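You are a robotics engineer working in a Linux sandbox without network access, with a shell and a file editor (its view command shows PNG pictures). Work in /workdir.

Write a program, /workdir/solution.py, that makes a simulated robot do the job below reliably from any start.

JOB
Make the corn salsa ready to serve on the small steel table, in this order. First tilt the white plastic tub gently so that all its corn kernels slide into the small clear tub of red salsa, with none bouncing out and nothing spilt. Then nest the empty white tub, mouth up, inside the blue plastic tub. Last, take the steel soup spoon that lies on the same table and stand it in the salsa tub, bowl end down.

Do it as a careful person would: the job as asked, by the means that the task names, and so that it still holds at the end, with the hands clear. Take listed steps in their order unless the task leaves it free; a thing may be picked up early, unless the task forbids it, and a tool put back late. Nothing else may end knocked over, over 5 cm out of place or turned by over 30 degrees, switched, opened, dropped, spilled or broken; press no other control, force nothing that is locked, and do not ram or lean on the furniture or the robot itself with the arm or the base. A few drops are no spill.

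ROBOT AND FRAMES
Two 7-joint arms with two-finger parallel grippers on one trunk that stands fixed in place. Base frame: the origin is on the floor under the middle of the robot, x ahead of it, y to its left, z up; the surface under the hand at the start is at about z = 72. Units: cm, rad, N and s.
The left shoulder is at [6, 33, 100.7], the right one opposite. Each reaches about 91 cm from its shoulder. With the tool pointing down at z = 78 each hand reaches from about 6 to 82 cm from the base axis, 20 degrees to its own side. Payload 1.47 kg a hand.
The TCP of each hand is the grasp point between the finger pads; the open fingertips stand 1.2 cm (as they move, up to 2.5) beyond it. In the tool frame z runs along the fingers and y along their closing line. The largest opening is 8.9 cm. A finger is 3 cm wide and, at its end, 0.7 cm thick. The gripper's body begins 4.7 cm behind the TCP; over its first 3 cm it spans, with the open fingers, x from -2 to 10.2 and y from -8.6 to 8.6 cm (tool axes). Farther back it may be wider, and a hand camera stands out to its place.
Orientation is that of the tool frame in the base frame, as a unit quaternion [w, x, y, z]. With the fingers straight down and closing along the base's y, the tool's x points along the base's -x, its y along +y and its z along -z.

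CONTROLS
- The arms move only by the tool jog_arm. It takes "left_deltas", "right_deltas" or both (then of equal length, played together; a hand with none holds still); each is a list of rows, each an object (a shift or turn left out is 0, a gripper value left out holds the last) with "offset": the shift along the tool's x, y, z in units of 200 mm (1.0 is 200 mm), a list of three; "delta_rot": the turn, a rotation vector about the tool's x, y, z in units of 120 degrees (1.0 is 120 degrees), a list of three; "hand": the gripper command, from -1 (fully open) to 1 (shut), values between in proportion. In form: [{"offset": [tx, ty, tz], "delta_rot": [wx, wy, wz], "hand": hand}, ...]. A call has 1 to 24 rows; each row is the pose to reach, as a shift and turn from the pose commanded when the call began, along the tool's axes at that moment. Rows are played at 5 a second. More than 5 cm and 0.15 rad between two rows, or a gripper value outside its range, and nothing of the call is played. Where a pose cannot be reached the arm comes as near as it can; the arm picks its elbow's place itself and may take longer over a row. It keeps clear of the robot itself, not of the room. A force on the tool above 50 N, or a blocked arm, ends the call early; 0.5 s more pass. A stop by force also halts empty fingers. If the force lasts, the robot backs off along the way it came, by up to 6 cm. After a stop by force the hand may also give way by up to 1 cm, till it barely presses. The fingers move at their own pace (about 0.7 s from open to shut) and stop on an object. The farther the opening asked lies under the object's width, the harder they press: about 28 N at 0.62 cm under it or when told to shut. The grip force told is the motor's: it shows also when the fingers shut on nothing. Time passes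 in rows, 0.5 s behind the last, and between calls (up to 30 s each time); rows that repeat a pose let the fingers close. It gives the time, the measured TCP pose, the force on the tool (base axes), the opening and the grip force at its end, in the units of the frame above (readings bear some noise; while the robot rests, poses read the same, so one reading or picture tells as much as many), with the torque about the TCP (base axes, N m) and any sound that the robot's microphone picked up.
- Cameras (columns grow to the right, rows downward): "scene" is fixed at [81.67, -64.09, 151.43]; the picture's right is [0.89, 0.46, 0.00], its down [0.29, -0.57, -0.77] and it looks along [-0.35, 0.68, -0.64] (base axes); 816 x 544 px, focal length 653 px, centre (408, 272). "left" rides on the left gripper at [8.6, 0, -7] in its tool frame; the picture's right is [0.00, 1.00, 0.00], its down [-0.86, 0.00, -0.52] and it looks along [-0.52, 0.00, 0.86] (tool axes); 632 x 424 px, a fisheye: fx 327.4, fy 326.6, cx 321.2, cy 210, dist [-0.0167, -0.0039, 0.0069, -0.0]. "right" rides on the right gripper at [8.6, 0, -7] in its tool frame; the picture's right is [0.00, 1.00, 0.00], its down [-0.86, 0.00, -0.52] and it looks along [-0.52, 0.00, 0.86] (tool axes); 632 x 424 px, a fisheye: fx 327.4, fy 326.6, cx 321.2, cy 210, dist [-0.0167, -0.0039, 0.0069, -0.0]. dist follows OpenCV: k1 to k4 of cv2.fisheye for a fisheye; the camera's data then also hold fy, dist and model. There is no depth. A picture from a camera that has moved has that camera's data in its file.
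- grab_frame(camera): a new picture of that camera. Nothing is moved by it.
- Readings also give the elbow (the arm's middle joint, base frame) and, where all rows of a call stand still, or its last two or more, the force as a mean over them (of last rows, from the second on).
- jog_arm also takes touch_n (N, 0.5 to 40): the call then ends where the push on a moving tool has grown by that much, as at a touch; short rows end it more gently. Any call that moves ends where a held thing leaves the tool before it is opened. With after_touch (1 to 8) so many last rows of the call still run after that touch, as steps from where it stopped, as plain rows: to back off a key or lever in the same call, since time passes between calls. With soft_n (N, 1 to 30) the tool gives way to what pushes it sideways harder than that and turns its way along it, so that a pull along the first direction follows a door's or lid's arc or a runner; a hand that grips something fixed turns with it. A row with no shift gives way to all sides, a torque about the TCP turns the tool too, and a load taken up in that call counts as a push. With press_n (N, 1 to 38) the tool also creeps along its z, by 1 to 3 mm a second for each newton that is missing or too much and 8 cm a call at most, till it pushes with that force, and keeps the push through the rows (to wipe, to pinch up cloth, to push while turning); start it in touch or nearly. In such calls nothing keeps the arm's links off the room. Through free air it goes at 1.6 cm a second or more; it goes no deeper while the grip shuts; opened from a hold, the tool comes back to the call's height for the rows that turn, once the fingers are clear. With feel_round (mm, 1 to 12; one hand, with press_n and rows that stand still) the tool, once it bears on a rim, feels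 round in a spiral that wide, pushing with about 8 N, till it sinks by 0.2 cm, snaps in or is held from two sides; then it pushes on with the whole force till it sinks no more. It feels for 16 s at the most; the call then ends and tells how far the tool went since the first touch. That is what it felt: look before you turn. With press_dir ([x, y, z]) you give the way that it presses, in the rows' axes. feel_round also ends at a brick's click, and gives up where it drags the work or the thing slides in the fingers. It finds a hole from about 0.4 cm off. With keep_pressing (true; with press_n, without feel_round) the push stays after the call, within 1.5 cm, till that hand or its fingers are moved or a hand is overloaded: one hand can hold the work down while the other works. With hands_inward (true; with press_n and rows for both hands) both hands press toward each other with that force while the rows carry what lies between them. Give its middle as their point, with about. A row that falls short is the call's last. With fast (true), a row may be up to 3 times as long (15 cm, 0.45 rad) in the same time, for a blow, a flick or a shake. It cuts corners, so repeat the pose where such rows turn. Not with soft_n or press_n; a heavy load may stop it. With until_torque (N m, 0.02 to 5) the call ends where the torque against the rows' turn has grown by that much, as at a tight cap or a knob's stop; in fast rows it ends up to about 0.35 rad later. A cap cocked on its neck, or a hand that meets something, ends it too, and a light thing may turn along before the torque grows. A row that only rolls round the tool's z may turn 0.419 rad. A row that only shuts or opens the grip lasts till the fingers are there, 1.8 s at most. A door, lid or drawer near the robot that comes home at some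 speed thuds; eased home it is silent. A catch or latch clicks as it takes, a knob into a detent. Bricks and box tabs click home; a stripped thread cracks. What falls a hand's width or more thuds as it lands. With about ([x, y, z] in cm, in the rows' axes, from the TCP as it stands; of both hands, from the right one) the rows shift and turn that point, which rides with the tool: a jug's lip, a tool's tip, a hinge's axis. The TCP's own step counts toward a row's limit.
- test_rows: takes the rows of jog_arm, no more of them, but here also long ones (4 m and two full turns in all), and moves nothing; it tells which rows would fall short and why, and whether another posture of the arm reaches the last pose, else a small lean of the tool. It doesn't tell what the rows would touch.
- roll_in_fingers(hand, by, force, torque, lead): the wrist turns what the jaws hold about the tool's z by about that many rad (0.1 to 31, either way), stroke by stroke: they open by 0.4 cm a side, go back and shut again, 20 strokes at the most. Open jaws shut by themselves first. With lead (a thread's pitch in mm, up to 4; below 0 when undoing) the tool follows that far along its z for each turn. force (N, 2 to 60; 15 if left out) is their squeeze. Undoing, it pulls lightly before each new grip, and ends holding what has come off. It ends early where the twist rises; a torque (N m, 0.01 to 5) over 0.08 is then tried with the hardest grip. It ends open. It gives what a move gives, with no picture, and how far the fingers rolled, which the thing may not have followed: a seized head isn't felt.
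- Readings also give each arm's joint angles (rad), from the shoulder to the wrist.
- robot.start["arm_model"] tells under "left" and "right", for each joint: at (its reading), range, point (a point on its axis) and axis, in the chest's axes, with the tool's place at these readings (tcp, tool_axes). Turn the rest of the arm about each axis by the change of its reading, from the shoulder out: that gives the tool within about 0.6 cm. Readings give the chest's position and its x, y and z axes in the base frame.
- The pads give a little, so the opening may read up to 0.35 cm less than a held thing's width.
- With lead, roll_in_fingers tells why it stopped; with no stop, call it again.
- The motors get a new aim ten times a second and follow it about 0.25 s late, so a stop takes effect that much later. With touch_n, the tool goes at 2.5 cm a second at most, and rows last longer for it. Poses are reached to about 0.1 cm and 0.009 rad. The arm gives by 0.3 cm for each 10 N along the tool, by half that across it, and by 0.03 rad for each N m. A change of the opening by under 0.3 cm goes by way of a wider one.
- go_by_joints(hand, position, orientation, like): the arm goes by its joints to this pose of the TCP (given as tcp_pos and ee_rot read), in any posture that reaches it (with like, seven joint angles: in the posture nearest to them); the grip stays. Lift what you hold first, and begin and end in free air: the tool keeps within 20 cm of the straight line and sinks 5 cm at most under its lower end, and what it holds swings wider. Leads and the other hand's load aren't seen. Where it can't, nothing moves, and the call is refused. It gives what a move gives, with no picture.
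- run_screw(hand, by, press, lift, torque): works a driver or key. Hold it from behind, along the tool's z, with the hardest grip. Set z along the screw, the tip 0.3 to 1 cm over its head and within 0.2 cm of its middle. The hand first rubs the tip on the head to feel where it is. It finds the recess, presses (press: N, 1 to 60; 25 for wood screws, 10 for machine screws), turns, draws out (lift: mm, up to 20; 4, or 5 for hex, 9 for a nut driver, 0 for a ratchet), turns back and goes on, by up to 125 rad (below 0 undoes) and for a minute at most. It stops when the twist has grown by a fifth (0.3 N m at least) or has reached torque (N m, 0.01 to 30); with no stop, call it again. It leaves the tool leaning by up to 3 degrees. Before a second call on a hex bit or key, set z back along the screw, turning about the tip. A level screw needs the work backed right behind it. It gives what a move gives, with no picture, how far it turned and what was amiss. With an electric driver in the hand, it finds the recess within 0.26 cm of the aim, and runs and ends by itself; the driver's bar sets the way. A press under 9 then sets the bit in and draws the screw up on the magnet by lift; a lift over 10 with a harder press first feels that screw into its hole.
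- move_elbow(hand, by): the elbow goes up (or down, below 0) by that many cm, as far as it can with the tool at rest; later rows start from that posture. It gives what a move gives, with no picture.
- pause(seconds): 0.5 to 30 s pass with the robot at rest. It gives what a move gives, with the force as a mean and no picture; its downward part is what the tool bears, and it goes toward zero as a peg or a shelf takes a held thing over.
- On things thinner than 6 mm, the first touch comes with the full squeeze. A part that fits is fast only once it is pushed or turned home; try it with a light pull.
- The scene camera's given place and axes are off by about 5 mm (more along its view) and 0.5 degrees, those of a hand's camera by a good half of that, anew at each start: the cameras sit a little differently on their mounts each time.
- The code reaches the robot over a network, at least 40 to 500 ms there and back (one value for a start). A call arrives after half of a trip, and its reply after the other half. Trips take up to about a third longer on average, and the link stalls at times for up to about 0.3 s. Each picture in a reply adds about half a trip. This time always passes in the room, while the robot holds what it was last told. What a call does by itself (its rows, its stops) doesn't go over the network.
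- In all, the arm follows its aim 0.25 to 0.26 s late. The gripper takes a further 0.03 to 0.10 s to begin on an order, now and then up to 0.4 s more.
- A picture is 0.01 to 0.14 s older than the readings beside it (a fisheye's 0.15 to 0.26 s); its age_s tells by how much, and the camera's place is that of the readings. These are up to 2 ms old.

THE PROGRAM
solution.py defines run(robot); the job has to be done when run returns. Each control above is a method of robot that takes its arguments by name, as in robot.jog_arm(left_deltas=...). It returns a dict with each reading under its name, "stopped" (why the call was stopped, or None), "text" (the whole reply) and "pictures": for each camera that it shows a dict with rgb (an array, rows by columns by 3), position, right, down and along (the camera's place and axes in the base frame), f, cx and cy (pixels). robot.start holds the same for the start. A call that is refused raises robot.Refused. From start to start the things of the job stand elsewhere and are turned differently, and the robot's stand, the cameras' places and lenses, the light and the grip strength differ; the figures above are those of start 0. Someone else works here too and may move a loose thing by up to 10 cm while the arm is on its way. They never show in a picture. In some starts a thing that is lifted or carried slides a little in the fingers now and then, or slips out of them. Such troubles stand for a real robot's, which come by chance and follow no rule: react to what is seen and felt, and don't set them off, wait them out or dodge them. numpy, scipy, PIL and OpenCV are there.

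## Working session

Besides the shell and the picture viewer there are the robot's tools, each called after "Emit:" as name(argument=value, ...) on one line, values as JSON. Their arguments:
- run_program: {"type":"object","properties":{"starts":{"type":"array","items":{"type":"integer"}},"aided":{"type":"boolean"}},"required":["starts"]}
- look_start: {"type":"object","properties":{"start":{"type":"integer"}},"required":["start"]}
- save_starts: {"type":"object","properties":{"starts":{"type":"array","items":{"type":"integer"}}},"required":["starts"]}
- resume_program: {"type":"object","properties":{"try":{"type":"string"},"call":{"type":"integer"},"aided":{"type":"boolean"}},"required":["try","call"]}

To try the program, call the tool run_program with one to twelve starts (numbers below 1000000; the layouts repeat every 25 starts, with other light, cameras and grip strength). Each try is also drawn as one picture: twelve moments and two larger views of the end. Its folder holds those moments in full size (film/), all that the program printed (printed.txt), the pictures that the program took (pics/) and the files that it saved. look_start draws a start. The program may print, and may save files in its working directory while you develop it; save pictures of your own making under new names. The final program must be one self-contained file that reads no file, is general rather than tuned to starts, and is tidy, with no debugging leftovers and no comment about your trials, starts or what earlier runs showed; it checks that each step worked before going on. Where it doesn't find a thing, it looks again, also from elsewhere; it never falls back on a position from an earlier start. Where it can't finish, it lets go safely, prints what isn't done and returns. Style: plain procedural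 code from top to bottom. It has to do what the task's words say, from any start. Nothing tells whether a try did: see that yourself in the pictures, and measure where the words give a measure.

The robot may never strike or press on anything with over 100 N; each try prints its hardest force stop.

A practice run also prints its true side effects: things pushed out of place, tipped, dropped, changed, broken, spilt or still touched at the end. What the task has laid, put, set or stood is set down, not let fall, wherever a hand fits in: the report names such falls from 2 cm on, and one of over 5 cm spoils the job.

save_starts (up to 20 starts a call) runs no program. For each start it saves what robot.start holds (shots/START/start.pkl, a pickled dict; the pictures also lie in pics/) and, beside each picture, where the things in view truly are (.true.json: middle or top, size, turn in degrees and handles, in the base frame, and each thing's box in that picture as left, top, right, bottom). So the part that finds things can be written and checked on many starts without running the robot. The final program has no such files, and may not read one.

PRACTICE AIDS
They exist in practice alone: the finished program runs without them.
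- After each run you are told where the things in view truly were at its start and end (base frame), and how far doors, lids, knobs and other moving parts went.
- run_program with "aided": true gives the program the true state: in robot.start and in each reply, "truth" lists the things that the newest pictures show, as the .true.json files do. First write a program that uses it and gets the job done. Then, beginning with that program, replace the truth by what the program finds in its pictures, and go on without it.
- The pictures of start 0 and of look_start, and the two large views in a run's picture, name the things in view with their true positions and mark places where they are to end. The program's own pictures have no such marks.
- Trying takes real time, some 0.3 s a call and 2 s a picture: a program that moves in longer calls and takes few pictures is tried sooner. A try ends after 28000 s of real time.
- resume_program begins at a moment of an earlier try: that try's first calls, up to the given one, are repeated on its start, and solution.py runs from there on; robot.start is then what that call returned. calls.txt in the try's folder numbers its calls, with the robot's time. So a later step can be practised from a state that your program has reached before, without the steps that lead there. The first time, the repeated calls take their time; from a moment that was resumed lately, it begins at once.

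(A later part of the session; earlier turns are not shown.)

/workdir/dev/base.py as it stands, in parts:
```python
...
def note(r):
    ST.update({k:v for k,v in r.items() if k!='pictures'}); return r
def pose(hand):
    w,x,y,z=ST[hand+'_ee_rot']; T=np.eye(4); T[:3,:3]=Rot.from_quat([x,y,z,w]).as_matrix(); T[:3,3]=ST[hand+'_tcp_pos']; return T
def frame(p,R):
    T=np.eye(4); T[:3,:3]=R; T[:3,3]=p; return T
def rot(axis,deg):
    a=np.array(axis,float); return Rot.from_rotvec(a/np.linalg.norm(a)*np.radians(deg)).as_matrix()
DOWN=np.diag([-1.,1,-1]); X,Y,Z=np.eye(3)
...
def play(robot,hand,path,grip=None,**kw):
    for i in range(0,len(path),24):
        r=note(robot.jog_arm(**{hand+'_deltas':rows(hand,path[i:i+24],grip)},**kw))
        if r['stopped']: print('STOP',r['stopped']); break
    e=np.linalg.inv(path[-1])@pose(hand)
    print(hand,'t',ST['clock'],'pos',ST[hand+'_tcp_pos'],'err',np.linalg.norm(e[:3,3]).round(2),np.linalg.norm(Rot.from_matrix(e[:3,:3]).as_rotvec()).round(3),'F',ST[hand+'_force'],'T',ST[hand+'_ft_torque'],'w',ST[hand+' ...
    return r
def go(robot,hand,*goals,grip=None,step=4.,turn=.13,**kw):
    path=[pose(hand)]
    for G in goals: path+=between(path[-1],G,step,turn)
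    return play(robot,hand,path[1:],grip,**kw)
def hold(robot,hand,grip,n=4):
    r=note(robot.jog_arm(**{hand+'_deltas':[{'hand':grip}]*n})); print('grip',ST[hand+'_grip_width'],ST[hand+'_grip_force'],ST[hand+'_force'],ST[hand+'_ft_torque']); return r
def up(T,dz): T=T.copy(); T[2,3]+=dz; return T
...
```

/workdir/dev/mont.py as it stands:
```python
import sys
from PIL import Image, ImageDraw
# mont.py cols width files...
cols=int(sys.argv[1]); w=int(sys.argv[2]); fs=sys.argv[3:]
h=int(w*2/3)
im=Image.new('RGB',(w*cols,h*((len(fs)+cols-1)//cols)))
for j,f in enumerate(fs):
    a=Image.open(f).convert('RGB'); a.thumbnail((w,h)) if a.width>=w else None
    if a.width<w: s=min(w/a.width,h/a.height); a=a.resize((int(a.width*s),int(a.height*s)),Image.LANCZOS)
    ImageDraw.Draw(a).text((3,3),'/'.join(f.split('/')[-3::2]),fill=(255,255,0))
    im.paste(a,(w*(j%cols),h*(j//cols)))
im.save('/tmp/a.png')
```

View /tmp/a.png

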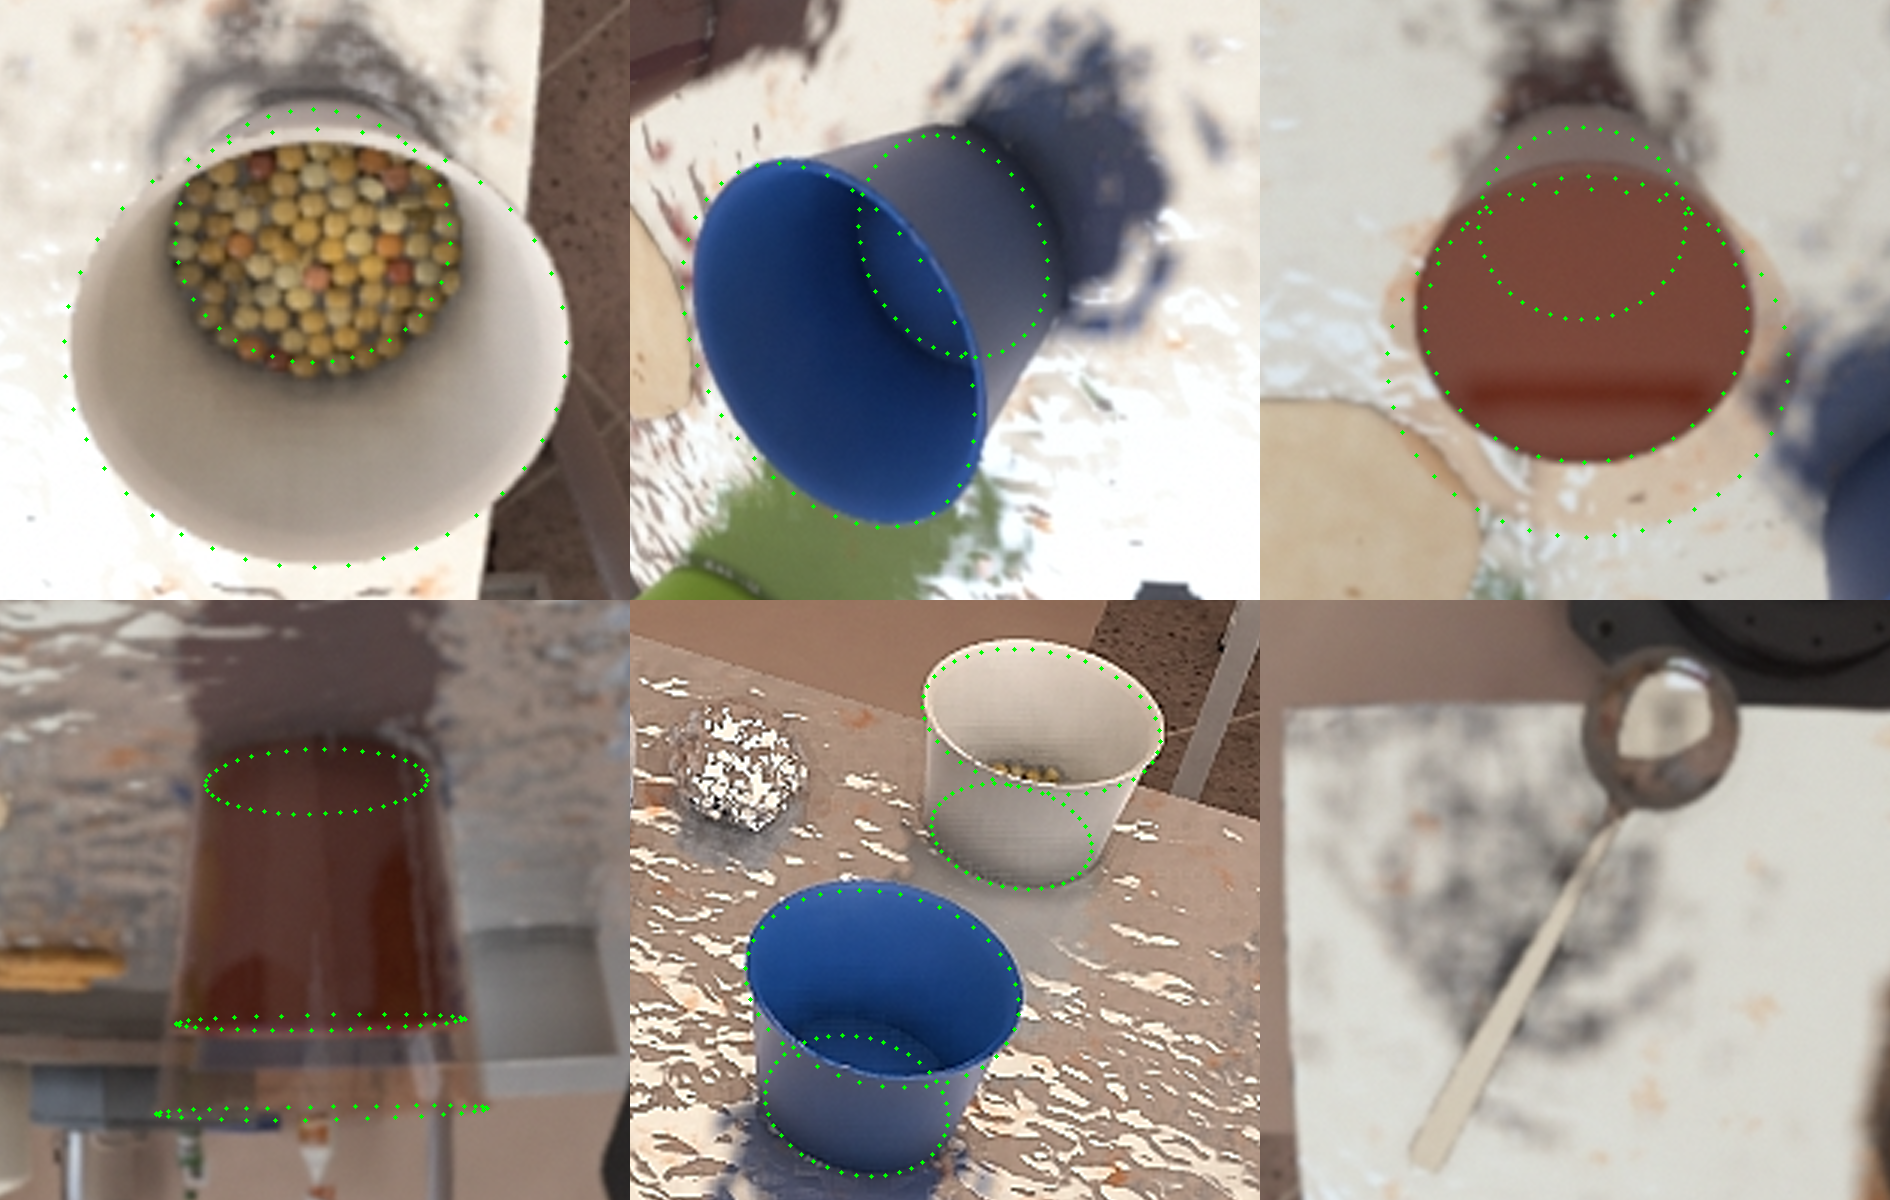

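```bash
cd /workdir; cat > dev/e2.py <<'E'
def brief(r):
    print([(t['name'][:7],t['centre'],t['tilt'],t['foot_top_z']) for t in r['truth'] if 'tub' in t['name'] or 'spoon' in t['name'] or 'ker' in t['name'] or 'corn' in t['name']])
def run(robot):
    note(robot.start)
    W=np.array([72.2,29,81]); S=np.array([57.7,-10.3,82.2]); B=np.array([70.4,4.8,81])
    go(robot,'right',frame([41,-14,95],DOWN@rot(Y,-25)))
    G=frame(W+[-6.4,0,-0.0],rot(Y,-9.5)@rot(Z,90)@DOWN)
    go(robot,'left',up(G,8),grip=0.2)
    go(robot,'left',G,step=2)
    hold(robot,'left',1)
    H=np.linalg.inv(frame(W,np.eye(3)))@pose('left')
    go(robot,'left',up(G,12),step=1.5)
    d=Y
    def at(th,e=1.6):
        R=rot(np.cross(Z,d),th)@rot(Z,90)
        Rt=rot(np.cross(Z,d),th)
        lip=Rt@(6.5*d); foot=Rt@(5*d-9*Z)
        p=S-e*d; p[2]=S[2]+0.7+max(0,lip[2]-foot[2])
        return frame(p-lip,R)@H
    go(robot,'left',at(0),step=2.5,turn=.1)
    play(robot,'left',[at(t) for t in np.arange(3,55,3)])
    brief(robot.grab_frame(camera='right'))
    for t0 in range(55,115,6):
        play(robot,'left',[at(t) for t in np.arange(t0,t0+6.1,.5)])
        brief(robot.grab_frame(camera='right'))
    robot.grab_frame(camera='left')
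    play(robot,'left',[at(t) for t in np.arange(114,-1,-6)])
    robot.grab_frame(camera='right')
    N=frame(B+[0,0,12],rot(Z,45))@H
    go(robot,'left',N)
    go(robot,'left',up(N,-7))
    brief(robot.grab_frame(camera='right'))
    go(robot,'left',up(N,-12),step=.4,touch_n=3)
    brief(robot.grab_frame(camera='left'))
    hold(robot,'left',0.6)
    brief(robot.grab_frame(camera='left'))
    go(robot,'left',up(pose('left'),10),step=2)
    brief(robot.grab_frame(camera='left'))
    go(robot,'right',frame([54,-11,96],DOWN))
    brief(robot.grab_frame(camera='right'))
E
cat dev/base.py dev/e2.py > solution.py
```

```text
(no output)
```

Emit:
run_program(starts=[0], aided=true)

```text
start 0: the program crashed; ended at 16 s after 7 calls; force stops 0; side effects: spare tub is still touched; picture: runs/003_start0/film.png
truly, at the start (base frame, cm): plastic tub middle [72.2, 29.0, 76.5], turned -90.0 degrees; salsa tub middle [57.7, -10.3, 77.1], turned 175.0 degrees; plastic tub middle [70.4, 4.8, 76.5], turned 15.0 degrees; soup spoon middle [31.7, -25.5, 72.9], turned 152.0 degrees; sealed chilli powder jar middle [31.0, 8.0, 81.5], turned 90.0 degrees; sealed napkin pack middle [47.0, 10.5, 77.0], turned 102.0 degrees; tostada middle [39.4, -7.1, 76.5], turned 30.0 degrees; tostada middle [39.8, -7.0, 75.8], turned -20.0 degrees; tostada middle [39.3, -6.6, 75.1], turned -70.0 degrees; tostada middle [39.8, -7.0, 74.4], turned -120.0 degrees
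truly, at the end (base frame, cm): plastic tub middle [62.7, -4.7, 87.4], turned -25.0 degrees; salsa tub middle [57.7, -10.3, 77.1], turned 175.0 degrees; plastic tub middle [70.4, 4.8, 76.5], turned 15.0 degrees; soup spoon middle [31.7, -25.5, 72.9], turned 152.0 degrees; tostada middle [39.4, -7.1, 76.5], turned 30.0 degrees; tostada middle [39.8, -7.0, 75.8], turned -20.0 degrees; tostada middle [39.3, -6.6, 75.1], turned -70.0 degrees; tostada middle [39.8, -7.0, 74.4], turned -120.0 degrees; tostada middle [39.2, -7.1, 73.7], turned -170.0 degrees; tostada middle [39.9, -6.8, 73.0], turned 140.0 degrees; tostada middle [39.1, -6.9, 72.3], turned 90.0 degrees; tortilla middle [71.3, -20.7, 72.2]; sealed chilli powder jar middle [31.0, 8.0, 81.5], turned 90.0 degrees; sealed napkin pack middle [47.0, 10.5, 77.0], turned 102.0 degrees; foil ball middle [56.0, 25.0, 74.3], turned 120.0 degrees; green bucket middle [97.0, -24.0, 83.5], turned 140.0 degrees
right t 2.2 pos [41.06, -14.03, 95.11] err 0.13 0.004 F [-0.7, 0.2, -0.3] T [0.01, 0.0, -0.02] w 8.89 0.1 q [0.654, -0.452, -0.075, 2.646, -0.469, 0.63, -2.222] [] []
left t 5.6 pos [65.94, 29.04, 88.99] err 0.15 0.004 F [0.3, 0.7, 1.0] T [0.0, 0.01, -0.01] w 3.57 0.0 q [0.723, 0.52, -0.763, 1.777, 0.459, 0.852, -1.794] [] []
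left t 7.2 pos [65.65, 28.99, 81.1] err 0.18 0.002 F [-0.9, -0.5, -0.7] T [0.03, 0.02, 0.01] w 3.57 0.1 q [0.674, 0.639, -0.677, 1.838, 0.586, 0.689, -1.878] [] []
grip 0.54 26.4 [-0.5, -0.4, 2.2] [0.02, -0.28, -0.04]
left t 11.5 pos [65.85, 29.04, 92.8] err 0.21 0.012 F [0.5, -0.7, -0.6] T [0.02, 0.05, 0.03] w 0.52 26.5 q [0.747, 0.482, -0.808, 1.721, 0.421, 0.953, -1.768] [] []
left t 15.8 pos [60.12, -10.18, 92.26] err 14.94 0.421 F [-0.4, -0.5, -0.4] T [-0.04, 0.04, 0.01] w 0.52 26.5 q [0.86, 1.196, -0.733, 0.379, 0.508, 1.686, 0.162] [] []
Traceback (most recent call last):
  File "solution.py", line 59, in run
    play(robot,'left',[at(t) for t in np.arange(3,55,3)])
    ~~~~^^^^^^^^^^^^^^^^^^^^^^^^^^^^^^^^^^^^^^^^^^^^^^^^^
  File "solution.py", line 26, in play
    r=note(robot.jog_arm(**{hand+'_deltas':rows(hand,path[i:i+24],grip)},**kw))
           ~~~~~~~~~~~~~^^^^^^^^^^^^^^^^^^^^^^^^^^^^^^^^^^^^^^^^^^^^^^^^^^^^^^
Refused: row 1 steps farther than a row can; nothing moved
```

```bash
cd /workdir/dev; cat > reach.py <<'E'
from base import *
SH=np.array([6,33,100.7])
def margin(T,sh=SH):
    v=sh-(T[:3,3]-24.7*T[:3,2]); h=v@T[:3,2]; rho=np.sqrt(v@v-h*h); return 64.87-np.hypot(rho-7.6,h)
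def Hof(a): return frame([-.4,-6.4,0],rot(X,9.5)@rot(Y,-a)@np.diag([1.,-1,-1]))
def pour(S,daz,lam,th,H,e=1.6):
    d=rot(Z,daz)@X; Rt=rot(np.cross(Z,d),th); lip=Rt@(6.5*d); foot=Rt@(5*d-9*Z)
    p=S-e*d; p[2]=S[2]+.7+max(0,lip[2]-foot[2]); return frame(p-lip,Rt@rot(Z,daz-lam))@H
if __name__=='__main__':
  for a in (20,30,40,50):
    H=Hof(a); print('a',a)
    for P,z in [((91.4,24.2),81),((91.4,24.2),92),((95,30),81),((81.2,5.7),93),((84,-4),93),((84,-4),83)]:
        f=np.degrees(np.arctan2(P[1]-33,P[0]-6))
        m=[(margin(frame([*P,z],rot(Z,f+g))@H),g) for g in range(-90,30,5)]; print('  ',P,z,np.round(max(m),1),end='')
    print()
    for S in [(52.5,-6.6),(52.9,-23.1),(67.5,-12.9),(72,-20)]:
        S=np.array([*S,82.2]); f=np.degrees(np.arctan2(S[1]-33,S[0]-6)); print('   S',S[:2],round(f))
        for lam in (60,75,90,105):
            out=[]
            for dd in (75,90,105,120,135):
                Ts=[pour(S,f+dd,lam,t,H) for t in (0,30,50,70,90,115)]; ms=[margin(T) for T in Ts]
                out.append('%d: %5.1f/%5.1f'%(dd,ms[0],min(ms[2:])))
            print('      lam',lam,' '.join(out),'wrist z',(Ts[-1][:3,3]-24.7*Ts[-1][:3,2])[2].round())
E
python3 reach.py | sed -n '23,66p'
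```

```text
a 30
   (91.4, 24.2) 81 [  1.8 -40. ]   (91.4, 24.2) 92 [  1.2 -40. ]   (95, 30) 81 [ -1.4 -40. ]   (81.2, 5.7) 93 [  6.9 -40. ]   (84, -4) 93 [  0.6 -40. ]   (84, -4) 83 [  1.4 -40. ]
   S [52.5 -6.6] -40
      lam 60 75:  17.6/  3.9 90:  11.6/ 10.9 105:   5.6/ 14.8 120:   0.1/ 14.2 135:  -4.8/ 13.3 wrist z 93.0
      lam 75 75:  21.3/  7.1 90:  15.6/ 14.3 105:   9.8/ 18.7 120:   4.1/ 17.9 135:  -1.1/ 16.5 wrist z 92.0
      lam 90 75:  24.3/  9.8 90:  19.2/ 17.0 105:  13.8/ 22.1 120:   8.3/ 21.3 135:   3.0/ 19.7 wrist z 89.0
      lam 105 75:  26.3/ 11.7 90:  22.2/ 18.7 105:  17.4/ 25.0 120:  12.3/ 24.2 135:   7.1/ 22.5 wrist z 86.0
   S [ 52.9 -23.1] -50
      lam 60 75:   6.5/ -7.1 90:   0.5/ -0.0 105:  -5.5/  3.1 120: -11.2/  2.5 135: -16.3/  1.5 wrist z 93.0
      lam 75 75:  10.0/ -3.7 90:   4.4/  3.4 105:  -1.4/  6.9 120:  -7.1/  6.1 135: -12.4/  4.7 wrist z 92.0
      lam 90 75:  12.9/ -0.9 90:   8.0/  6.2 105:   2.6/ 10.3 120:  -3.0/  9.4 135:  -8.3/  7.8 wrist z 89.0
      lam 105 75:  14.7/  1.1 90:  10.8/  8.0 105:   6.0/ 13.0 120:   0.9/ 12.2 135:  -4.2/ 10.5 wrist z 86.0
   S [ 67.5 -12.9] -37
      lam 60 75:   3.1/-10.5 90:  -2.9/ -3.4 105:  -8.9/ -0.5 120: -14.6/ -1.1 135: -19.7/ -2.0 wrist z 93.0
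      lam 75 75:   6.6/ -7.0 90:   1.0/  0.1 105:  -4.8/  3.3 120: -10.5/  2.5 135: -15.9/  1.2 wrist z 92.0
      lam 90 75:   9.4/ -4.2 90:   4.5/  2.9 105:  -0.9/  6.7 120:  -6.4/  5.8 135: -11.8/  4.3 wrist z 89.0
      lam 105 75:  11.2/ -2.2 90:   7.3/  4.7 105:   2.6/  9.4 120:  -2.5/  8.6 135:  -7.7/  6.9 wrist z 86.0
   S [ 72. -20.] -39
      lam 60 75:  -4.4/-17.9 90: -10.4/-10.8 105: -16.4/ -8.2 120: -22.2/ -8.8 135: -27.3/ -9.8 wrist z 93.0
      lam 75 75:  -1.0/-14.4 90:  -6.5/ -7.3 105: -12.3/ -4.4 120: -18.1/ -5.3 135: -23.5/ -6.6 wrist z 92.0
      lam 90 75:   1.7/-11.5 90:  -3.1/ -4.5 105:  -8.4/ -1.1 120: -14.0/ -2.0 135: -19.4/ -3.6 wrist z 89.0
      lam 105 75:   3.5/ -9.5 90:  -0.4/ -2.6 105:  -5.0/  1.6 120: -10.1/  0.8 135: -15.3/ -0.9 wrist z 86.0
a 40
   (91.4, 24.2) 81 [  3.7 -35. ]   (91.4, 24.2) 92 [  3.6 -35. ]   (95, 30) 81 [  0.5 -35. ]   (81.2, 5.7) 93 [  9.4 -35. ]   (84, -4) 93 [  3.1 -35. ]   (84, -4) 83 [  3.3 -35. ]
   S [52.5 -6.6] -40
      lam 60 75:  20.8/  7.9 90:  14.3/ 14.8 105:   7.8/ 16.8 120:   1.5/ 15.2 135:  -4.1/ 13.3 wrist z 96.0
      lam 75 75:  24.7/ 11.5 90:  18.8/ 18.4 105:  12.5/ 21.0 120:   6.3/ 19.3 135:   0.4/ 17.0 wrist z 93.0
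      lam 90 75:  27.6/ 14.3 90:  22.6/ 21.1 105:  17.0/ 24.6 120:  11.1/ 22.8 135:   5.2/ 20.5 wrist z 90.0
      lam 105 75:  29.4/ 16.0 90:  25.5/ 22.5 105:  20.8/ 27.2 120:  15.4/ 25.5 135:  10.0/ 23.2 wrist z 85.0
   S [ 52.9 -23.1] -50
      lam 60 75:   9.7/ -3.1 90:   3.3/  3.7 105:  -3.3/  5.1 120:  -9.7/  3.5 135: -15.5/  1.6 wrist z 96.0
      lam 75 75:  13.3/  0.6 90:   7.6/  7.4 105:   1.4/  9.2 120:  -4.9/  7.5 135: -10.8/  5.3 wrist z 93.0
      lam 90 75:  16.0/  3.5 90:  11.2/ 10.1 105:   5.7/ 12.6 120:  -0.2/ 10.9 135:  -6.0/  8.6 wrist z 90.0
      lam 105 75:  17.6/  5.3 90:  14.0/ 11.6 105:   9.3/ 15.2 120:   4.1/ 13.5 135:  -1.4/ 11.3 wrist z 85.0
   S [ 67.5 -12.9] -37
      lam 60 75:   6.3/ -6.5 90:  -0.1/  0.3 105:  -6.7/  1.6 120: -13.1/  0.0 135: -18.9/ -1.9 wrist z 96.0
      lam 75 75:   9.9/ -2.8 90:   4.2/  4.0 105:  -2.0/  5.7 120:  -8.3/  4.0 135: -14.3/  1.7 wrist z 93.0
      lam 90 75:  12.5/  0.1 90:   7.8/  6.7 105:   2.3/  9.0 120:  -3.6/  7.3 135:  -9.5/  5.0 wrist z 90.0
      lam 105 75:  14.1/  2.0 90:  10.4/  8.3 105:   5.8/ 11.6 120:   0.6/  9.9 135:  -4.8/  7.7 wrist z 85.0
   S [ 72. -20.] -39
      lam 60 75:  -1.3/-14.0 90:  -7.6/ -7.2 105: -14.1/ -6.2 120: -20.6/ -7.8 135: -26.5/ -9.7 wrist z 96.0
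      lam 75 75:   2.2/-10.2 90:  -3.4/ -3.5 105:  -9.5/ -2.1 120: -15.8/ -3.8 135: -21.8/ -6.0 wrist z 93.0
      lam 90 75:   4.8/ -7.2 90:   0.1/ -0.8 105:  -5.3/  1.2 120: -11.1/ -0.5 135: -17.0/ -2.8 wrist z 90.0
      lam 105 75:   6.3/ -5.3 90:   2.7/  0.8 105:  -1.8/  3.7 120:  -7.0/  2.0 135: -12.4/ -0.2 wrist z 85.0
```

```bash
cd /workdir; cat > dev/e2.py <<'E'
def brief(r):
    print([(t['name'][:7],t['centre'],t['tilt'],t['foot_top_z']) for t in r['truth'] if 'tub' in t['name'] or 'spoon' in t['name'] or 'ker' in t['name'] or 'corn' in t['name']])
def az(P): return np.degrees(np.arctan2(P[1]-33,P[0]-6))
def run(robot):
    note(robot.start)
    W=np.array([72.2,29,81]); S=np.array([57.7,-10.3,82.2]); B=np.array([70.4,4.8,81])
    go(robot,'right',frame([41,-24,95],rot(Z,35)@DOWN@rot(Y,-25)))
    H0=frame([-.4,-6.4,0],rot(X,9.5)@rot(Y,-40)@np.diag([1.,-1,-1]))
    G=frame(W,rot(Z,az(W)-30))@H0
    go(robot,'left',frame([55,25,105],rot(Z,90)@DOWN),up(G,12),grip=0.2)
    robot.grab_frame(camera='left')
    go(robot,'left',G,step=2)
    robot.grab_frame(camera='left')
    hold(robot,'left',1)
    H=np.linalg.inv(frame(W,rot(Z,az(W)-30)))@pose('left')
    go(robot,'left',up(G,12),step=1.5)
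    brief(robot.grab_frame(camera='left'))
    daz=az(S)+95; d=rot(Z,daz)@X
    def at(th,e=1.6):
        Rt=rot(np.cross(Z,d),th)
        lip=Rt@(6.5*d); foot=Rt@(5*d-9*Z)
        p=S-e*d; p[2]=S[2]+0.7+max(0,lip[2]-foot[2])
        return frame(p-lip,Rt@rot(Z,daz-90))@H
    go(robot,'left',at(0),step=2.5,turn=.1)
    brief(robot.grab_frame(camera='left'))
    play(robot,'left',[at(t) for t in np.arange(3,55,3)])
    brief(robot.grab_frame(camera='right'))
    for t0 in range(55,115,6):
        play(robot,'left',[at(t) for t in np.arange(t0,t0+6.1,.5)])
        brief(robot.grab_frame(camera='right'))
    robot.grab_frame(camera='left')
    robot.grab_frame(camera='scene')
    play(robot,'left',[at(t) for t in np.arange(114,-1,-6)])
    robot.grab_frame(camera='right')
    N=frame(B+[0,0,12],rot(Z,az(B)-30))@H
    go(robot,'left',N)
    brief(robot.grab_frame(camera='left'))
    go(robot,'left',up(N,-7))
    brief(robot.grab_frame(camera='right'))
    go(robot,'left',up(N,-12),step=.4,touch_n=3)
    brief(robot.grab_frame(camera='left'))
    hold(robot,'left',0.6)
    brief(robot.grab_frame(camera='left'))
    go(robot,'left',up(pose('left'),10),step=2)
    brief(robot.grab_frame(camera='left'))
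    go(robot,'left',up(G,20))
    go(robot,'right',frame([54,-11,96],DOWN))
    brief(robot.grab_frame(camera='right'))
E
cat dev/base.py dev/e2.py > solution.py
```

```text
(no output)
```

Emit:
run_program(starts=[0], aided=true)

```text
start 0: the program ran to its end; ended at 87 s after 49 calls; force stops 1, the hardest at 50 N; side effects: none; picture: runs/004_start0/film.png
truly, at the start (base frame, cm): plastic tub middle [72.2, 29.0, 76.5], turned -90.0 degrees; salsa tub middle [57.7, -10.3, 77.1], turned 175.0 degrees; plastic tub middle [70.4, 4.8, 76.5], turned 15.0 degrees; soup spoon middle [31.7, -25.5, 72.9], turned 152.0 degrees; sealed chilli powder jar middle [31.0, 8.0, 81.5], turned 90.0 degrees; sealed napkin pack middle [47.0, 10.5, 77.0], turned 102.0 degrees; tostada middle [39.4, -7.1, 76.5], turned 30.0 degrees; tostada middle [39.8, -7.0, 75.8], turned -20.0 degrees; tostada middle [39.3, -6.6, 75.1], turned -70.0 degrees; tostada middle [39.8, -7.0, 74.4], turned -120.0 degrees
truly, at the end (base frame, cm): plastic tub middle [73.9, 31.3, 76.5], turned -91.0 degrees; salsa tub middle [57.7, -10.3, 77.1], turned 175.0 degrees; plastic tub middle [70.3, 4.8, 76.5], turned 13.0 degrees; soup spoon middle [31.7, -25.5, 72.9], turned 152.0 degrees; tostada middle [39.4, -7.1, 76.5], turned 30.0 degrees; tostada middle [39.8, -7.0, 75.8], turned -20.0 degrees; tostada middle [39.3, -6.6, 75.1], turned -70.0 degrees; tostada middle [39.8, -7.0, 74.4], turned -120.0 degrees; tostada middle [39.2, -7.1, 73.7], turned -170.0 degrees; tostada middle [39.9, -6.8, 73.0], turned 140.0 degrees; tostada middle [39.1, -6.9, 72.3], turned 90.0 degrees; sealed napkin pack middle [47.0, 10.5, 77.0], turned 102.0 degrees; foil ball middle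 [56.0, 25.0, 74.3], turned 120.0 degrees; tortilla middle [71.3, -20.7, 72.2]; sealed chilli powder jar middle [31.0, 8.0, 81.5], turned 90.0 degrees
54, 0.54, -0.61] w 0.01 23.2 q [1.813, 0.806, -1.005, 1.754, 0.637, 0.335, -0.04] [] []
left t 72.1 pos [64.8, 1.19, 93.0] err 0.21 0.019 F [-0.5, -0.4, 0.5] T [-0.03, -0.01, 0.04] w 0.01 22.4 q [0.803, 0.405, -0.3, 1.897, 1.002, 0.25, -1.332] [] []
[('plastic', [73.9, 31.3, 76.5], 0, [72.0, 81.0]), ('salsa t', [57.7, -10.3, 77.1], 0, [72.0, 82.2]), ('plastic', [70.4, 4.8, 76.5], 0, [72.0, 81.0]), ('soup sp', [31.7, -25.5, 72.9], 0, [72.0, 73.8])]
left t 73.8 pos [64.76, 1.44, 85.91] err 0.34 0.007 F [-0.4, 0.6, 0.2] T [0.01, -0.03, -0.02] w 0.01 22.8 q [0.637, 0.529, -0.096, 1.861, 1.297, 0.164, -1.669] [] []
[('plastic', [73.9, 31.3, 76.5], 0, [72.0, 81.0]), ('salsa t', [57.7, -10.3, 77.1], 0, [72.0, 82.2]), ('plastic', [70.4, 4.8, 76.5], 0, [72.0, 81.0]), ('soup sp', [31.7, -25.5, 72.9], 0, [72.0, 73.8])]
STOP stopped in row 9 (left hand): the force on the tool changed by as much as was asked; the commanded pose now lies on the row's line, as far along as the tool got
left t 76.8 pos [64.97, 1.2, 83.8] err 2.74 0.007 F [0.3, -0.3, 0.5] T [-0.02, 0.01, 0.02] w 0.01 22.5 q [0.632, 0.583, -0.084, 1.824, 1.405, 0.155, -1.775] [] []
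[('plastic', [73.9, 31.3, 76.5], 0, [72.0, 81.0]), ('salsa t', [57.7, -10.3, 77.1], 0, [72.0, 82.2]), ('plastic', [70.4, 4.8, 76.5], 0, [72.0, 81.0]), ('soup sp', [31.7, -25.5, 72.9], 0, [72.0, 73.8])]
grip 1.81 0.1 [0.5, -0.6, 1.2] [-0.02, 0.02, -0.02]
[('plastic', [73.9, 31.3, 76.5], 0, [72.0, 81.0]), ('salsa t', [57.7, -10.3, 77.1], 0, [72.0, 82.2]), ('plastic', [70.0, 4.6, 77.0], 6, [71.6, 82.3]), ('soup sp', [31.7, -25.5, 72.9], 0, [72.0, 73.8])]
left t 81.8 pos [64.8, 1.29, 93.78] err 0.19 0.008 F [-0.2, 0.2, -1.0] T [0.06, -0.01, 0.03] w 1.81 0.0 q [0.787, 0.387, -0.295, 1.895, 0.97, 0.276, -1.311] [] []
[('plastic', [73.9, 31.3, 76.5], 0, [72.0, 81.0]), ('salsa t', [57.7, -10.3, 77.1], 0, [72.0, 82.2]), ('plastic', [70.3, 4.8, 76.5], 0, [72.0, 81.0]), ('soup sp', [31.7, -25.5, 72.9], 0, [72.0, 73.8])]
left t 84.2 pos [68.5, 23.71, 100.85] err 0.28 0.007 F [-0.6, -0.9, 0.0] T [-0.01, -0.04, 0.07] w 1.81 0.0 q [0.71, 0.185, -0.592, 2.004, 0.77, 0.374, -1.126] [] []
right t 86.9 pos [53.99, -10.9, 96.0] err 0.1 0.004 F [-0.5, -0.2, 0.8] T [0.02, 0.0, 0.01] w 8.89 0.0 q [1.379, 0.382, -1.089, 1.801, 0.363, 1.182, -2.967] [] []
[('plastic', [73.9, 31.3, 76.5], 0, [72.0, 81.0]), ('salsa t', [57.7, -10.3, 77.1], 0, [72.0, 82.2]), ('plastic', [70.3, 4.8, 76.5], 0, [72.0, 81.0]), ('soup sp', [31.7, -25.5, 72.9], 0, [72.0, 73.8])]
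```

```bash
cd /workdir; head -18 runs/004_start0/printed.txt | cut -c1-260; ls runs/004_start0/pics/*.png | head -8; python3 dev/mont.py 3 560 $(ls runs/004_start0/pics/*.png | sed -n 4,9p)
```

```text
right t 2.2 pos [41.02, -24.02, 95.11] err 0.11 0.003 F [-0.8, 0.2, -0.2] T [0.0, -0.01, -0.02] w 8.89 0.1 q [0.997, -0.895, -0.833, 2.756, -0.724, 0.745, -3.035] [] []
left t 7.6 pos [68.27, 24.0, 92.98] err 0.14 0.002 F [0.2, 1.0, 0.7] T [-0.03, 0.0, -0.02] w 3.57 0.0 q [0.679, 0.323, -0.534, 2.028, 1.194, 0.288, -1.494] [] []
left t 9.9 pos [68.39, 23.79, 81.07] err 0.13 0.003 F [-0.3, -1.1, 0.7] T [0.01, 0.01, -0.02] w 3.57 0.1 q [0.552, 0.583, -0.387, 1.927, 1.82, 0.278, -2.07] [] []
grip 0.92 27.4 [0.5, -0.2, 0.5] [0.11, -0.06, -0.01]
STOP stopped in row 8 (left hand): the held thing left the tool; the commanded pose is now the measured one
left t 15.0 pos [68.46, 23.88, 92.85] err 0.19 0.005 F [0.8, 0.6, -0.1] T [0.0, -0.01, 0.0] w 0.01 22.4 q [0.658, 0.328, -0.513, 2.019, 1.178, 0.291, -1.478] [] []
[('plastic', [73.9, 31.3, 76.5], 0, [72.0, 81.0]), ('salsa t', [57.7, -10.3, 77.1], 0, [72.0, 82.2]), ('plastic', [70.4, 4.8, 76.5], 0, [72.0, 81.0]), ('soup sp', [31.7, -25.5, 72.9], 0, [72.0, 73.8])]
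STOP stopped in row 20 (right hand): the force on the tool passed its limit at 50 N (the readings are from after the stop) (hand on the other arm); the commanded pose is now the measured one
left t 20.3 pos [49.39, -21.22, 91.9] err 0.88 0.009 F [-0.4, -0.2, -0.1] T [0.0, -0.05, 0.0] w 0.01 23.1 q [1.833, 0.834, -1.031, 1.768, 0.698, 0.33, -0.08] [] []
[('plastic', [73.9, 31.3, 76.5], 0, [72.0, 81.0]), ('salsa t', [57.7, -10.3, 77.1], 0, [72.0, 82.2]), ('plastic', [70.4, 4.8, 76.5], 0, [72.0, 81.0]), ('soup sp', [31.7, -25.5, 72.9], 0, [72.0, 73.8])]
left t 25.1 pos [52.13, -17.48, 97.63] err 0.19 0.007 F [0.4, 0.2, 0.5] T [-0.02, -0.01, 0.0] w 0.01 22.7 q [1.175, 0.393, -0.464, 1.834, 1.634, 0.557, -0.829] [] []
[('plastic', [73.9, 31.3, 76.5], 0, [72.0, 81.0]), ('salsa t', [57.7, -10.3, 77.1], 0, [72.0, 82.2]), ('plastic', [70.4, 4.8, 76.5], 0, [72.0, 81.0]), ('soup sp', [31.7, -25.5, 72.9], 0, [72.0, 73.8])]
left t 28.9 pos [52.99, -16.54, 97.23] err 0.11 0.002 F [-0.2, -0.2, 1.0] T [0.0, 0.04, -0.02] w 0.01 22.5 q [1.096, 0.405, -0.45, 1.845, 1.74, 0.686, -0.887] [] []
[('plastic', [73.9, 31.3, 76.5], 0, [72.0, 81.0]), ('salsa t', [57.7, -10.3, 77.1], 0, [72.0, 82.2]), ('plastic', [70.4, 4.8, 76.5], 0, [72.0, 81.0]), ('soup sp', [31.7, -25.5, 72.9], 0, [72.0, 73.8])]
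left t 32.6 pos [53.66, -15.54, 96.96] err 0.05 0.003 F [0.2, -0.8, 0.3] T [0.05, -0.02, -0.03] w 0.01 22.6 q [1.058, 0.424, -0.475, 1.861, 1.82, 0.813, -0.906] [] []
[('plastic', [73.9, 31.3, 76.5], 0, [72.0, 81.0]), ('salsa t', [57.7, -10.3, 77.1], 0, [72.0, 82.2]), ('plastic', [70.4, 4.8, 76.5], 0, [72.0, 81.0]), ('soup sp', [31.7, -25.5, 72.9], 0, [72.0, 73.8])]
left t 36.3 pos [54.36, -14.38, 96.56] err 0.11 0.006 F [-0.1, -0.4, 0.3] T [0.02, -0.02, 0.02] w 0.01 22.1 q [0.995, 0.442, -0.464, 1.874, 1.878, 0.923, -0.923] [] []
[('plastic', [73.9, 31.3, 76.5], 0, [72.0, 81.0]), ('salsa t', [57.7, -10.3, 77.1], 0, [72.0, 82.2]), ('plastic', [70.4, 4.8, 76.5], 0, [72.0, 81.0]), ('soup sp', [31.7, -25.5, 72.9], 0, [72.0, 73.8])]
runs/004_start0/pics/000_left.png
runs/004_start0/pics/000_right.png
runs/004_start0/pics/000_scene.png
runs/004_start0/pics/004_left.png
runs/004_start0/pics/006_left.png
runs/004_start0/pics/010_left.png
runs/004_start0/pics/013_left.png
runs/004_start0/pics/015_right.png
```

View /tmp/a.png

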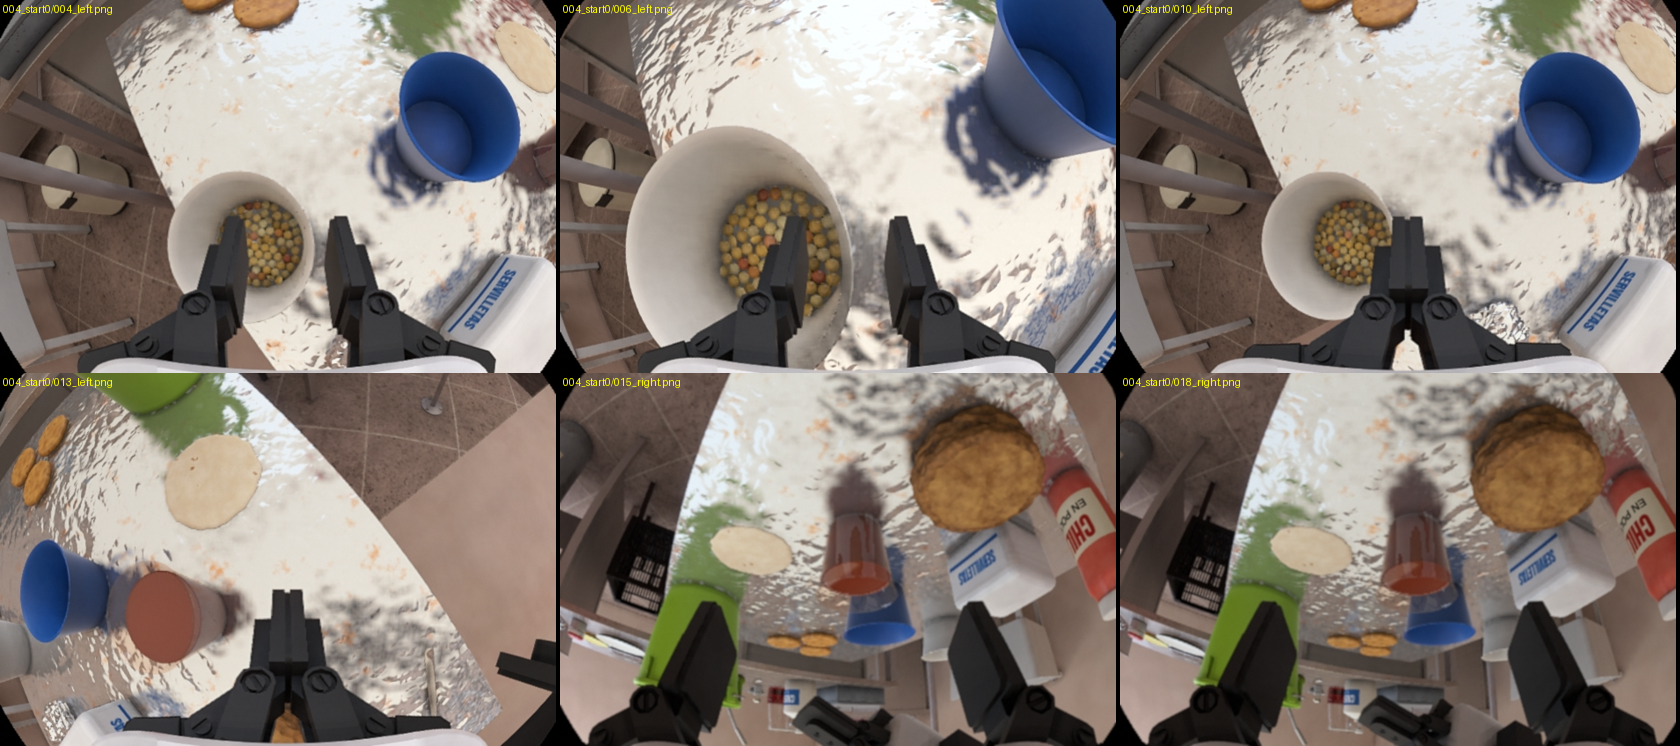

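```bash
cd /workdir; cat > dev/e3.py <<'E'
def brief(r):
    print([(t['name'][:7],t['centre'],t['tilt'],t['foot_top_z']) for t in r['truth'] if 'plastic tub' in t['name'] and t['centre'][1]>15])
def az(P): return np.degrees(np.arctan2(P[1]-33,P[0]-6))
def run(robot):
    note(robot.start)
    W=np.array([72.2,29,81])
    H0=frame([-.4,-6.4,0],rot(X,9.5)@rot(Y,-40)@np.diag([1.,-1,-1]))
    G=frame(W,rot(Z,az(W)-30))@H0
    go(robot,'left',frame([55,25,105],rot(Z,90)@DOWN),up(G,12),grip=0.2)
    go(robot,'left',G,step=2)
    hold(robot,'left',1)
    brief(robot.grab_frame(camera='left'))
    for dz in (1,2,3,4,6,8):
        go(robot,'left',up(G,dz),step=1)
        brief(robot.grab_frame(camera='left'))
    for k in range(3):
        r=note(robot.pause(seconds=3)); print(r['left_grip_width'],r['left_mean force']); brief(r)
E
cat dev/base.py dev/e3.py > solution.py
```

```text
(no output)
```

Emit:
run_program(starts=[0], aided=true)

```text
start 0: the program ran to its end; ended at 30 s after 19 calls; force stops 0; side effects: spare tub is still touched; picture: runs/005_start0/film.png
truly, at the start (base frame, cm): plastic tub middle [72.2, 29.0, 76.5], turned -90.0 degrees; salsa tub middle [57.7, -10.3, 77.1], turned 175.0 degrees; plastic tub middle [70.4, 4.8, 76.5], turned 15.0 degrees; soup spoon middle [31.7, -25.5, 72.9], turned 152.0 degrees; sealed chilli powder jar middle [31.0, 8.0, 81.5], turned 90.0 degrees; sealed napkin pack middle [47.0, 10.5, 77.0], turned 102.0 degrees; tostada middle [39.4, -7.1, 76.5], turned 30.0 degrees; tostada middle [39.8, -7.0, 75.8], turned -20.0 degrees; tostada middle [39.3, -6.6, 75.1], turned -70.0 degrees; tostada middle [39.8, -7.0, 74.4], turned -120.0 degrees
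truly, at the end (base frame, cm): plastic tub middle [72.5, 28.1, 83.8], turned -95.0 degrees; salsa tub middle [57.7, -10.3, 77.1], turned 175.0 degrees; plastic tub middle [70.4, 4.8, 76.5], turned 15.0 degrees; soup spoon middle [31.7, -25.5, 72.9], turned 152.0 degrees; foil ball middle [56.0, 25.0, 74.3], turned 120.0 degrees; sealed napkin pack middle [47.0, 10.5, 77.0], turned 102.0 degrees; gordita middle [100.9, 10.0, 72.7], turned 170.0 degrees; sealed chilli powder jar middle [31.0, 8.0, 81.5], turned 90.0 degrees; tostada middle [39.4, -7.1, 76.5], turned 30.0 degrees; tostada middle [39.8, -7.0, 75.8], turned -20.0 degrees; tostada middle [39.3, -6.6, 75.1], turned -70.0 degrees; tostada middle [39.8, -7.0, 74.4], turned -120.0 degrees; tostada middle [39.9, -6.8, 73.0], turned 140.0 degrees
left t 5.2 pos [68.42, 23.93, 93.03] err 0.1 0.004 F [0.7, 0.6, -0.3] T [0.0, -0.04, -0.01] w 3.58 0.1 q [0.681, 0.326, -0.538, 2.023, 1.178, 0.293, -1.477] [] []
left t 7.4 pos [68.43, 23.86, 80.88] err 0.15 0.007 F [1.0, 0.7, -0.7] T [0.0, -0.01, 0.02] w 3.58 0.0 q [0.546, 0.588, -0.384, 1.923, 1.836, 0.274, -2.091] [] []
grip 0.94 27.3 [0.7, 0.3, 1.5] [0.18, -0.11, 0.02]
[('plastic', [72.4, 28.7, 76.5], 0, [72.0, 81.1])]
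left t 11.0 pos [68.26, 23.9, 81.93] err 0.11 0.013 F [-0.4, -0.5, -0.6] T [-0.03, 0.01, 0.02] w 0.88 27.5 q [0.546, 0.557, -0.382, 1.941, 1.756, 0.272, -2.005] [] []
[('plastic', [72.1, 28.3, 77.1], 5, [71.8, 82.3])]
left t 12.5 pos [68.32, 23.85, 83.08] err 0.09 0.006 F [0.3, -0.6, 0.2] T [-0.01, 0.03, 0.0] w 0.88 27.8 q [0.55, 0.531, -0.386, 1.951, 1.717, 0.269, -1.981] [] []
[('plastic', [72.3, 28.2, 78.3], 5, [73.1, 83.4])]
left t 13.8 pos [68.29, 23.84, 83.88] err 0.14 0.007 F [1.3, 0.0, -1.1] T [-0.05, 0.0, -0.02] w 0.88 28.1 q [0.56, 0.513, -0.389, 1.958, 1.681, 0.253, -1.951] [] []
[('plastic', [72.2, 28.3, 79.2], 4, [74.1, 84.2])]
left t 15.3 pos [68.4, 23.88, 85.19] err 0.2 0.006 F [-0.6, -0.8, -1.3] T [0.0, 0.0, 0.01] w 0.88 28.0 q [0.565, 0.485, -0.401, 1.97, 1.583, 0.26, -1.857] [] []
[('plastic', [72.3, 28.3, 80.3], 4, [75.2, 85.5])]
left t 17.0 pos [68.33, 23.93, 87.01] err 0.05 0.006 F [-0.3, -0.4, -1.3] T [0.0, 0.03, -0.03] w 0.82 27.5 q [0.574, 0.442, -0.41, 1.988, 1.529, 0.257, -1.81] [] []
[('plastic', [72.6, 28.1, 81.8], 7, [76.3, 87.2])]
left t 18.7 pos [68.27, 23.91, 88.95] err 0.09 0.008 F [-0.3, -1.3, -0.2] T [-0.05, 0.08, -0.01] w 0.82 28.1 q [0.606, 0.4, -0.44, 2.007, 1.393, 0.25, -1.677] [] []
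[('plastic', [72.5, 28.1, 83.8], 7, [78.4, 89.1])]
0.82 [0.04, 0.11, -0.76]
[('plastic', [72.5, 28.1, 83.8], 7, [78.4, 89.1])]
0.82 [0.05, 0.03, -0.76]
[('plastic', [72.5, 28.1, 83.8], 7, [78.4, 89.1])]
0.82 [0.07, -0.04, -0.74]
[('plastic', [72.5, 28.1, 83.8], 7, [78.4, 89.1])]
```

```bash
cd /workdir; cat runs/005_start0/printed.txt | cut -c1-200; python3 dev/mont.py 3 560 $(ls runs/005_start0/pics/*.png | sed -n 4,9p)
```

```text
left t 5.2 pos [68.42, 23.93, 93.03] err 0.1 0.004 F [0.7, 0.6, -0.3] T [0.0, -0.04, -0.01] w 3.58 0.1 q [0.681, 0.326, -0.538, 2.023, 1.178, 0.293, -1.477] [] []
left t 7.4 pos [68.43, 23.86, 80.88] err 0.15 0.007 F [1.0, 0.7, -0.7] T [0.0, -0.01, 0.02] w 3.58 0.0 q [0.546, 0.588, -0.384, 1.923, 1.836, 0.274, -2.091] [] []
grip 0.94 27.3 [0.7, 0.3, 1.5] [0.18, -0.11, 0.02]
[('plastic', [72.4, 28.7, 76.5], 0, [72.0, 81.1])]
left t 11.0 pos [68.26, 23.9, 81.93] err 0.11 0.013 F [-0.4, -0.5, -0.6] T [-0.03, 0.01, 0.02] w 0.88 27.5 q [0.546, 0.557, -0.382, 1.941, 1.756, 0.272, -2.005] [] []
[('plastic', [72.1, 28.3, 77.1], 5, [71.8, 82.3])]
left t 12.5 pos [68.32, 23.85, 83.08] err 0.09 0.006 F [0.3, -0.6, 0.2] T [-0.01, 0.03, 0.0] w 0.88 27.8 q [0.55, 0.531, -0.386, 1.951, 1.717, 0.269, -1.981] [] []
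[('plastic', [72.3, 28.2, 78.3], 5, [73.1, 83.4])]
left t 13.8 pos [68.29, 23.84, 83.88] err 0.14 0.007 F [1.3, 0.0, -1.1] T [-0.05, 0.0, -0.02] w 0.88 28.1 q [0.56, 0.513, -0.389, 1.958, 1.681, 0.253, -1.951] [] []
[('plastic', [72.2, 28.3, 79.2], 4, [74.1, 84.2])]
left t 15.3 pos [68.4, 23.88, 85.19] err 0.2 0.006 F [-0.6, -0.8, -1.3] T [0.0, 0.0, 0.01] w 0.88 28.0 q [0.565, 0.485, -0.401, 1.97, 1.583, 0.26, -1.857] [] []
[('plastic', [72.3, 28.3, 80.3], 4, [75.2, 85.5])]
left t 17.0 pos [68.33, 23.93, 87.01] err 0.05 0.006 F [-0.3, -0.4, -1.3] T [0.0, 0.03, -0.03] w 0.82 27.5 q [0.574, 0.442, -0.41, 1.988, 1.529, 0.257, -1.81] [] []
[('plastic', [72.6, 28.1, 81.8], 7, [76.3, 87.2])]
left t 18.7 pos [68.27, 23.91, 88.95] err 0.09 0.008 F [-0.3, -1.3, -0.2] T [-0.05, 0.08, -0.01] w 0.82 28.1 q [0.606, 0.4, -0.44, 2.007, 1.393, 0.25, -1.677] [] []
[('plastic', [72.5, 28.1, 83.8], 7, [78.4, 89.1])]
0.82 [0.04, 0.11, -0.76]
[('plastic', [72.5, 28.1, 83.8], 7, [78.4, 89.1])]
0.82 [0.05, 0.03, -0.76]
[('plastic', [72.5, 28.1, 83.8], 7, [78.4, 89.1])]
0.82 [0.07, -0.04, -0.74]
[('plastic', [72.5, 28.1, 83.8], 7, [78.4, 89.1])]
```

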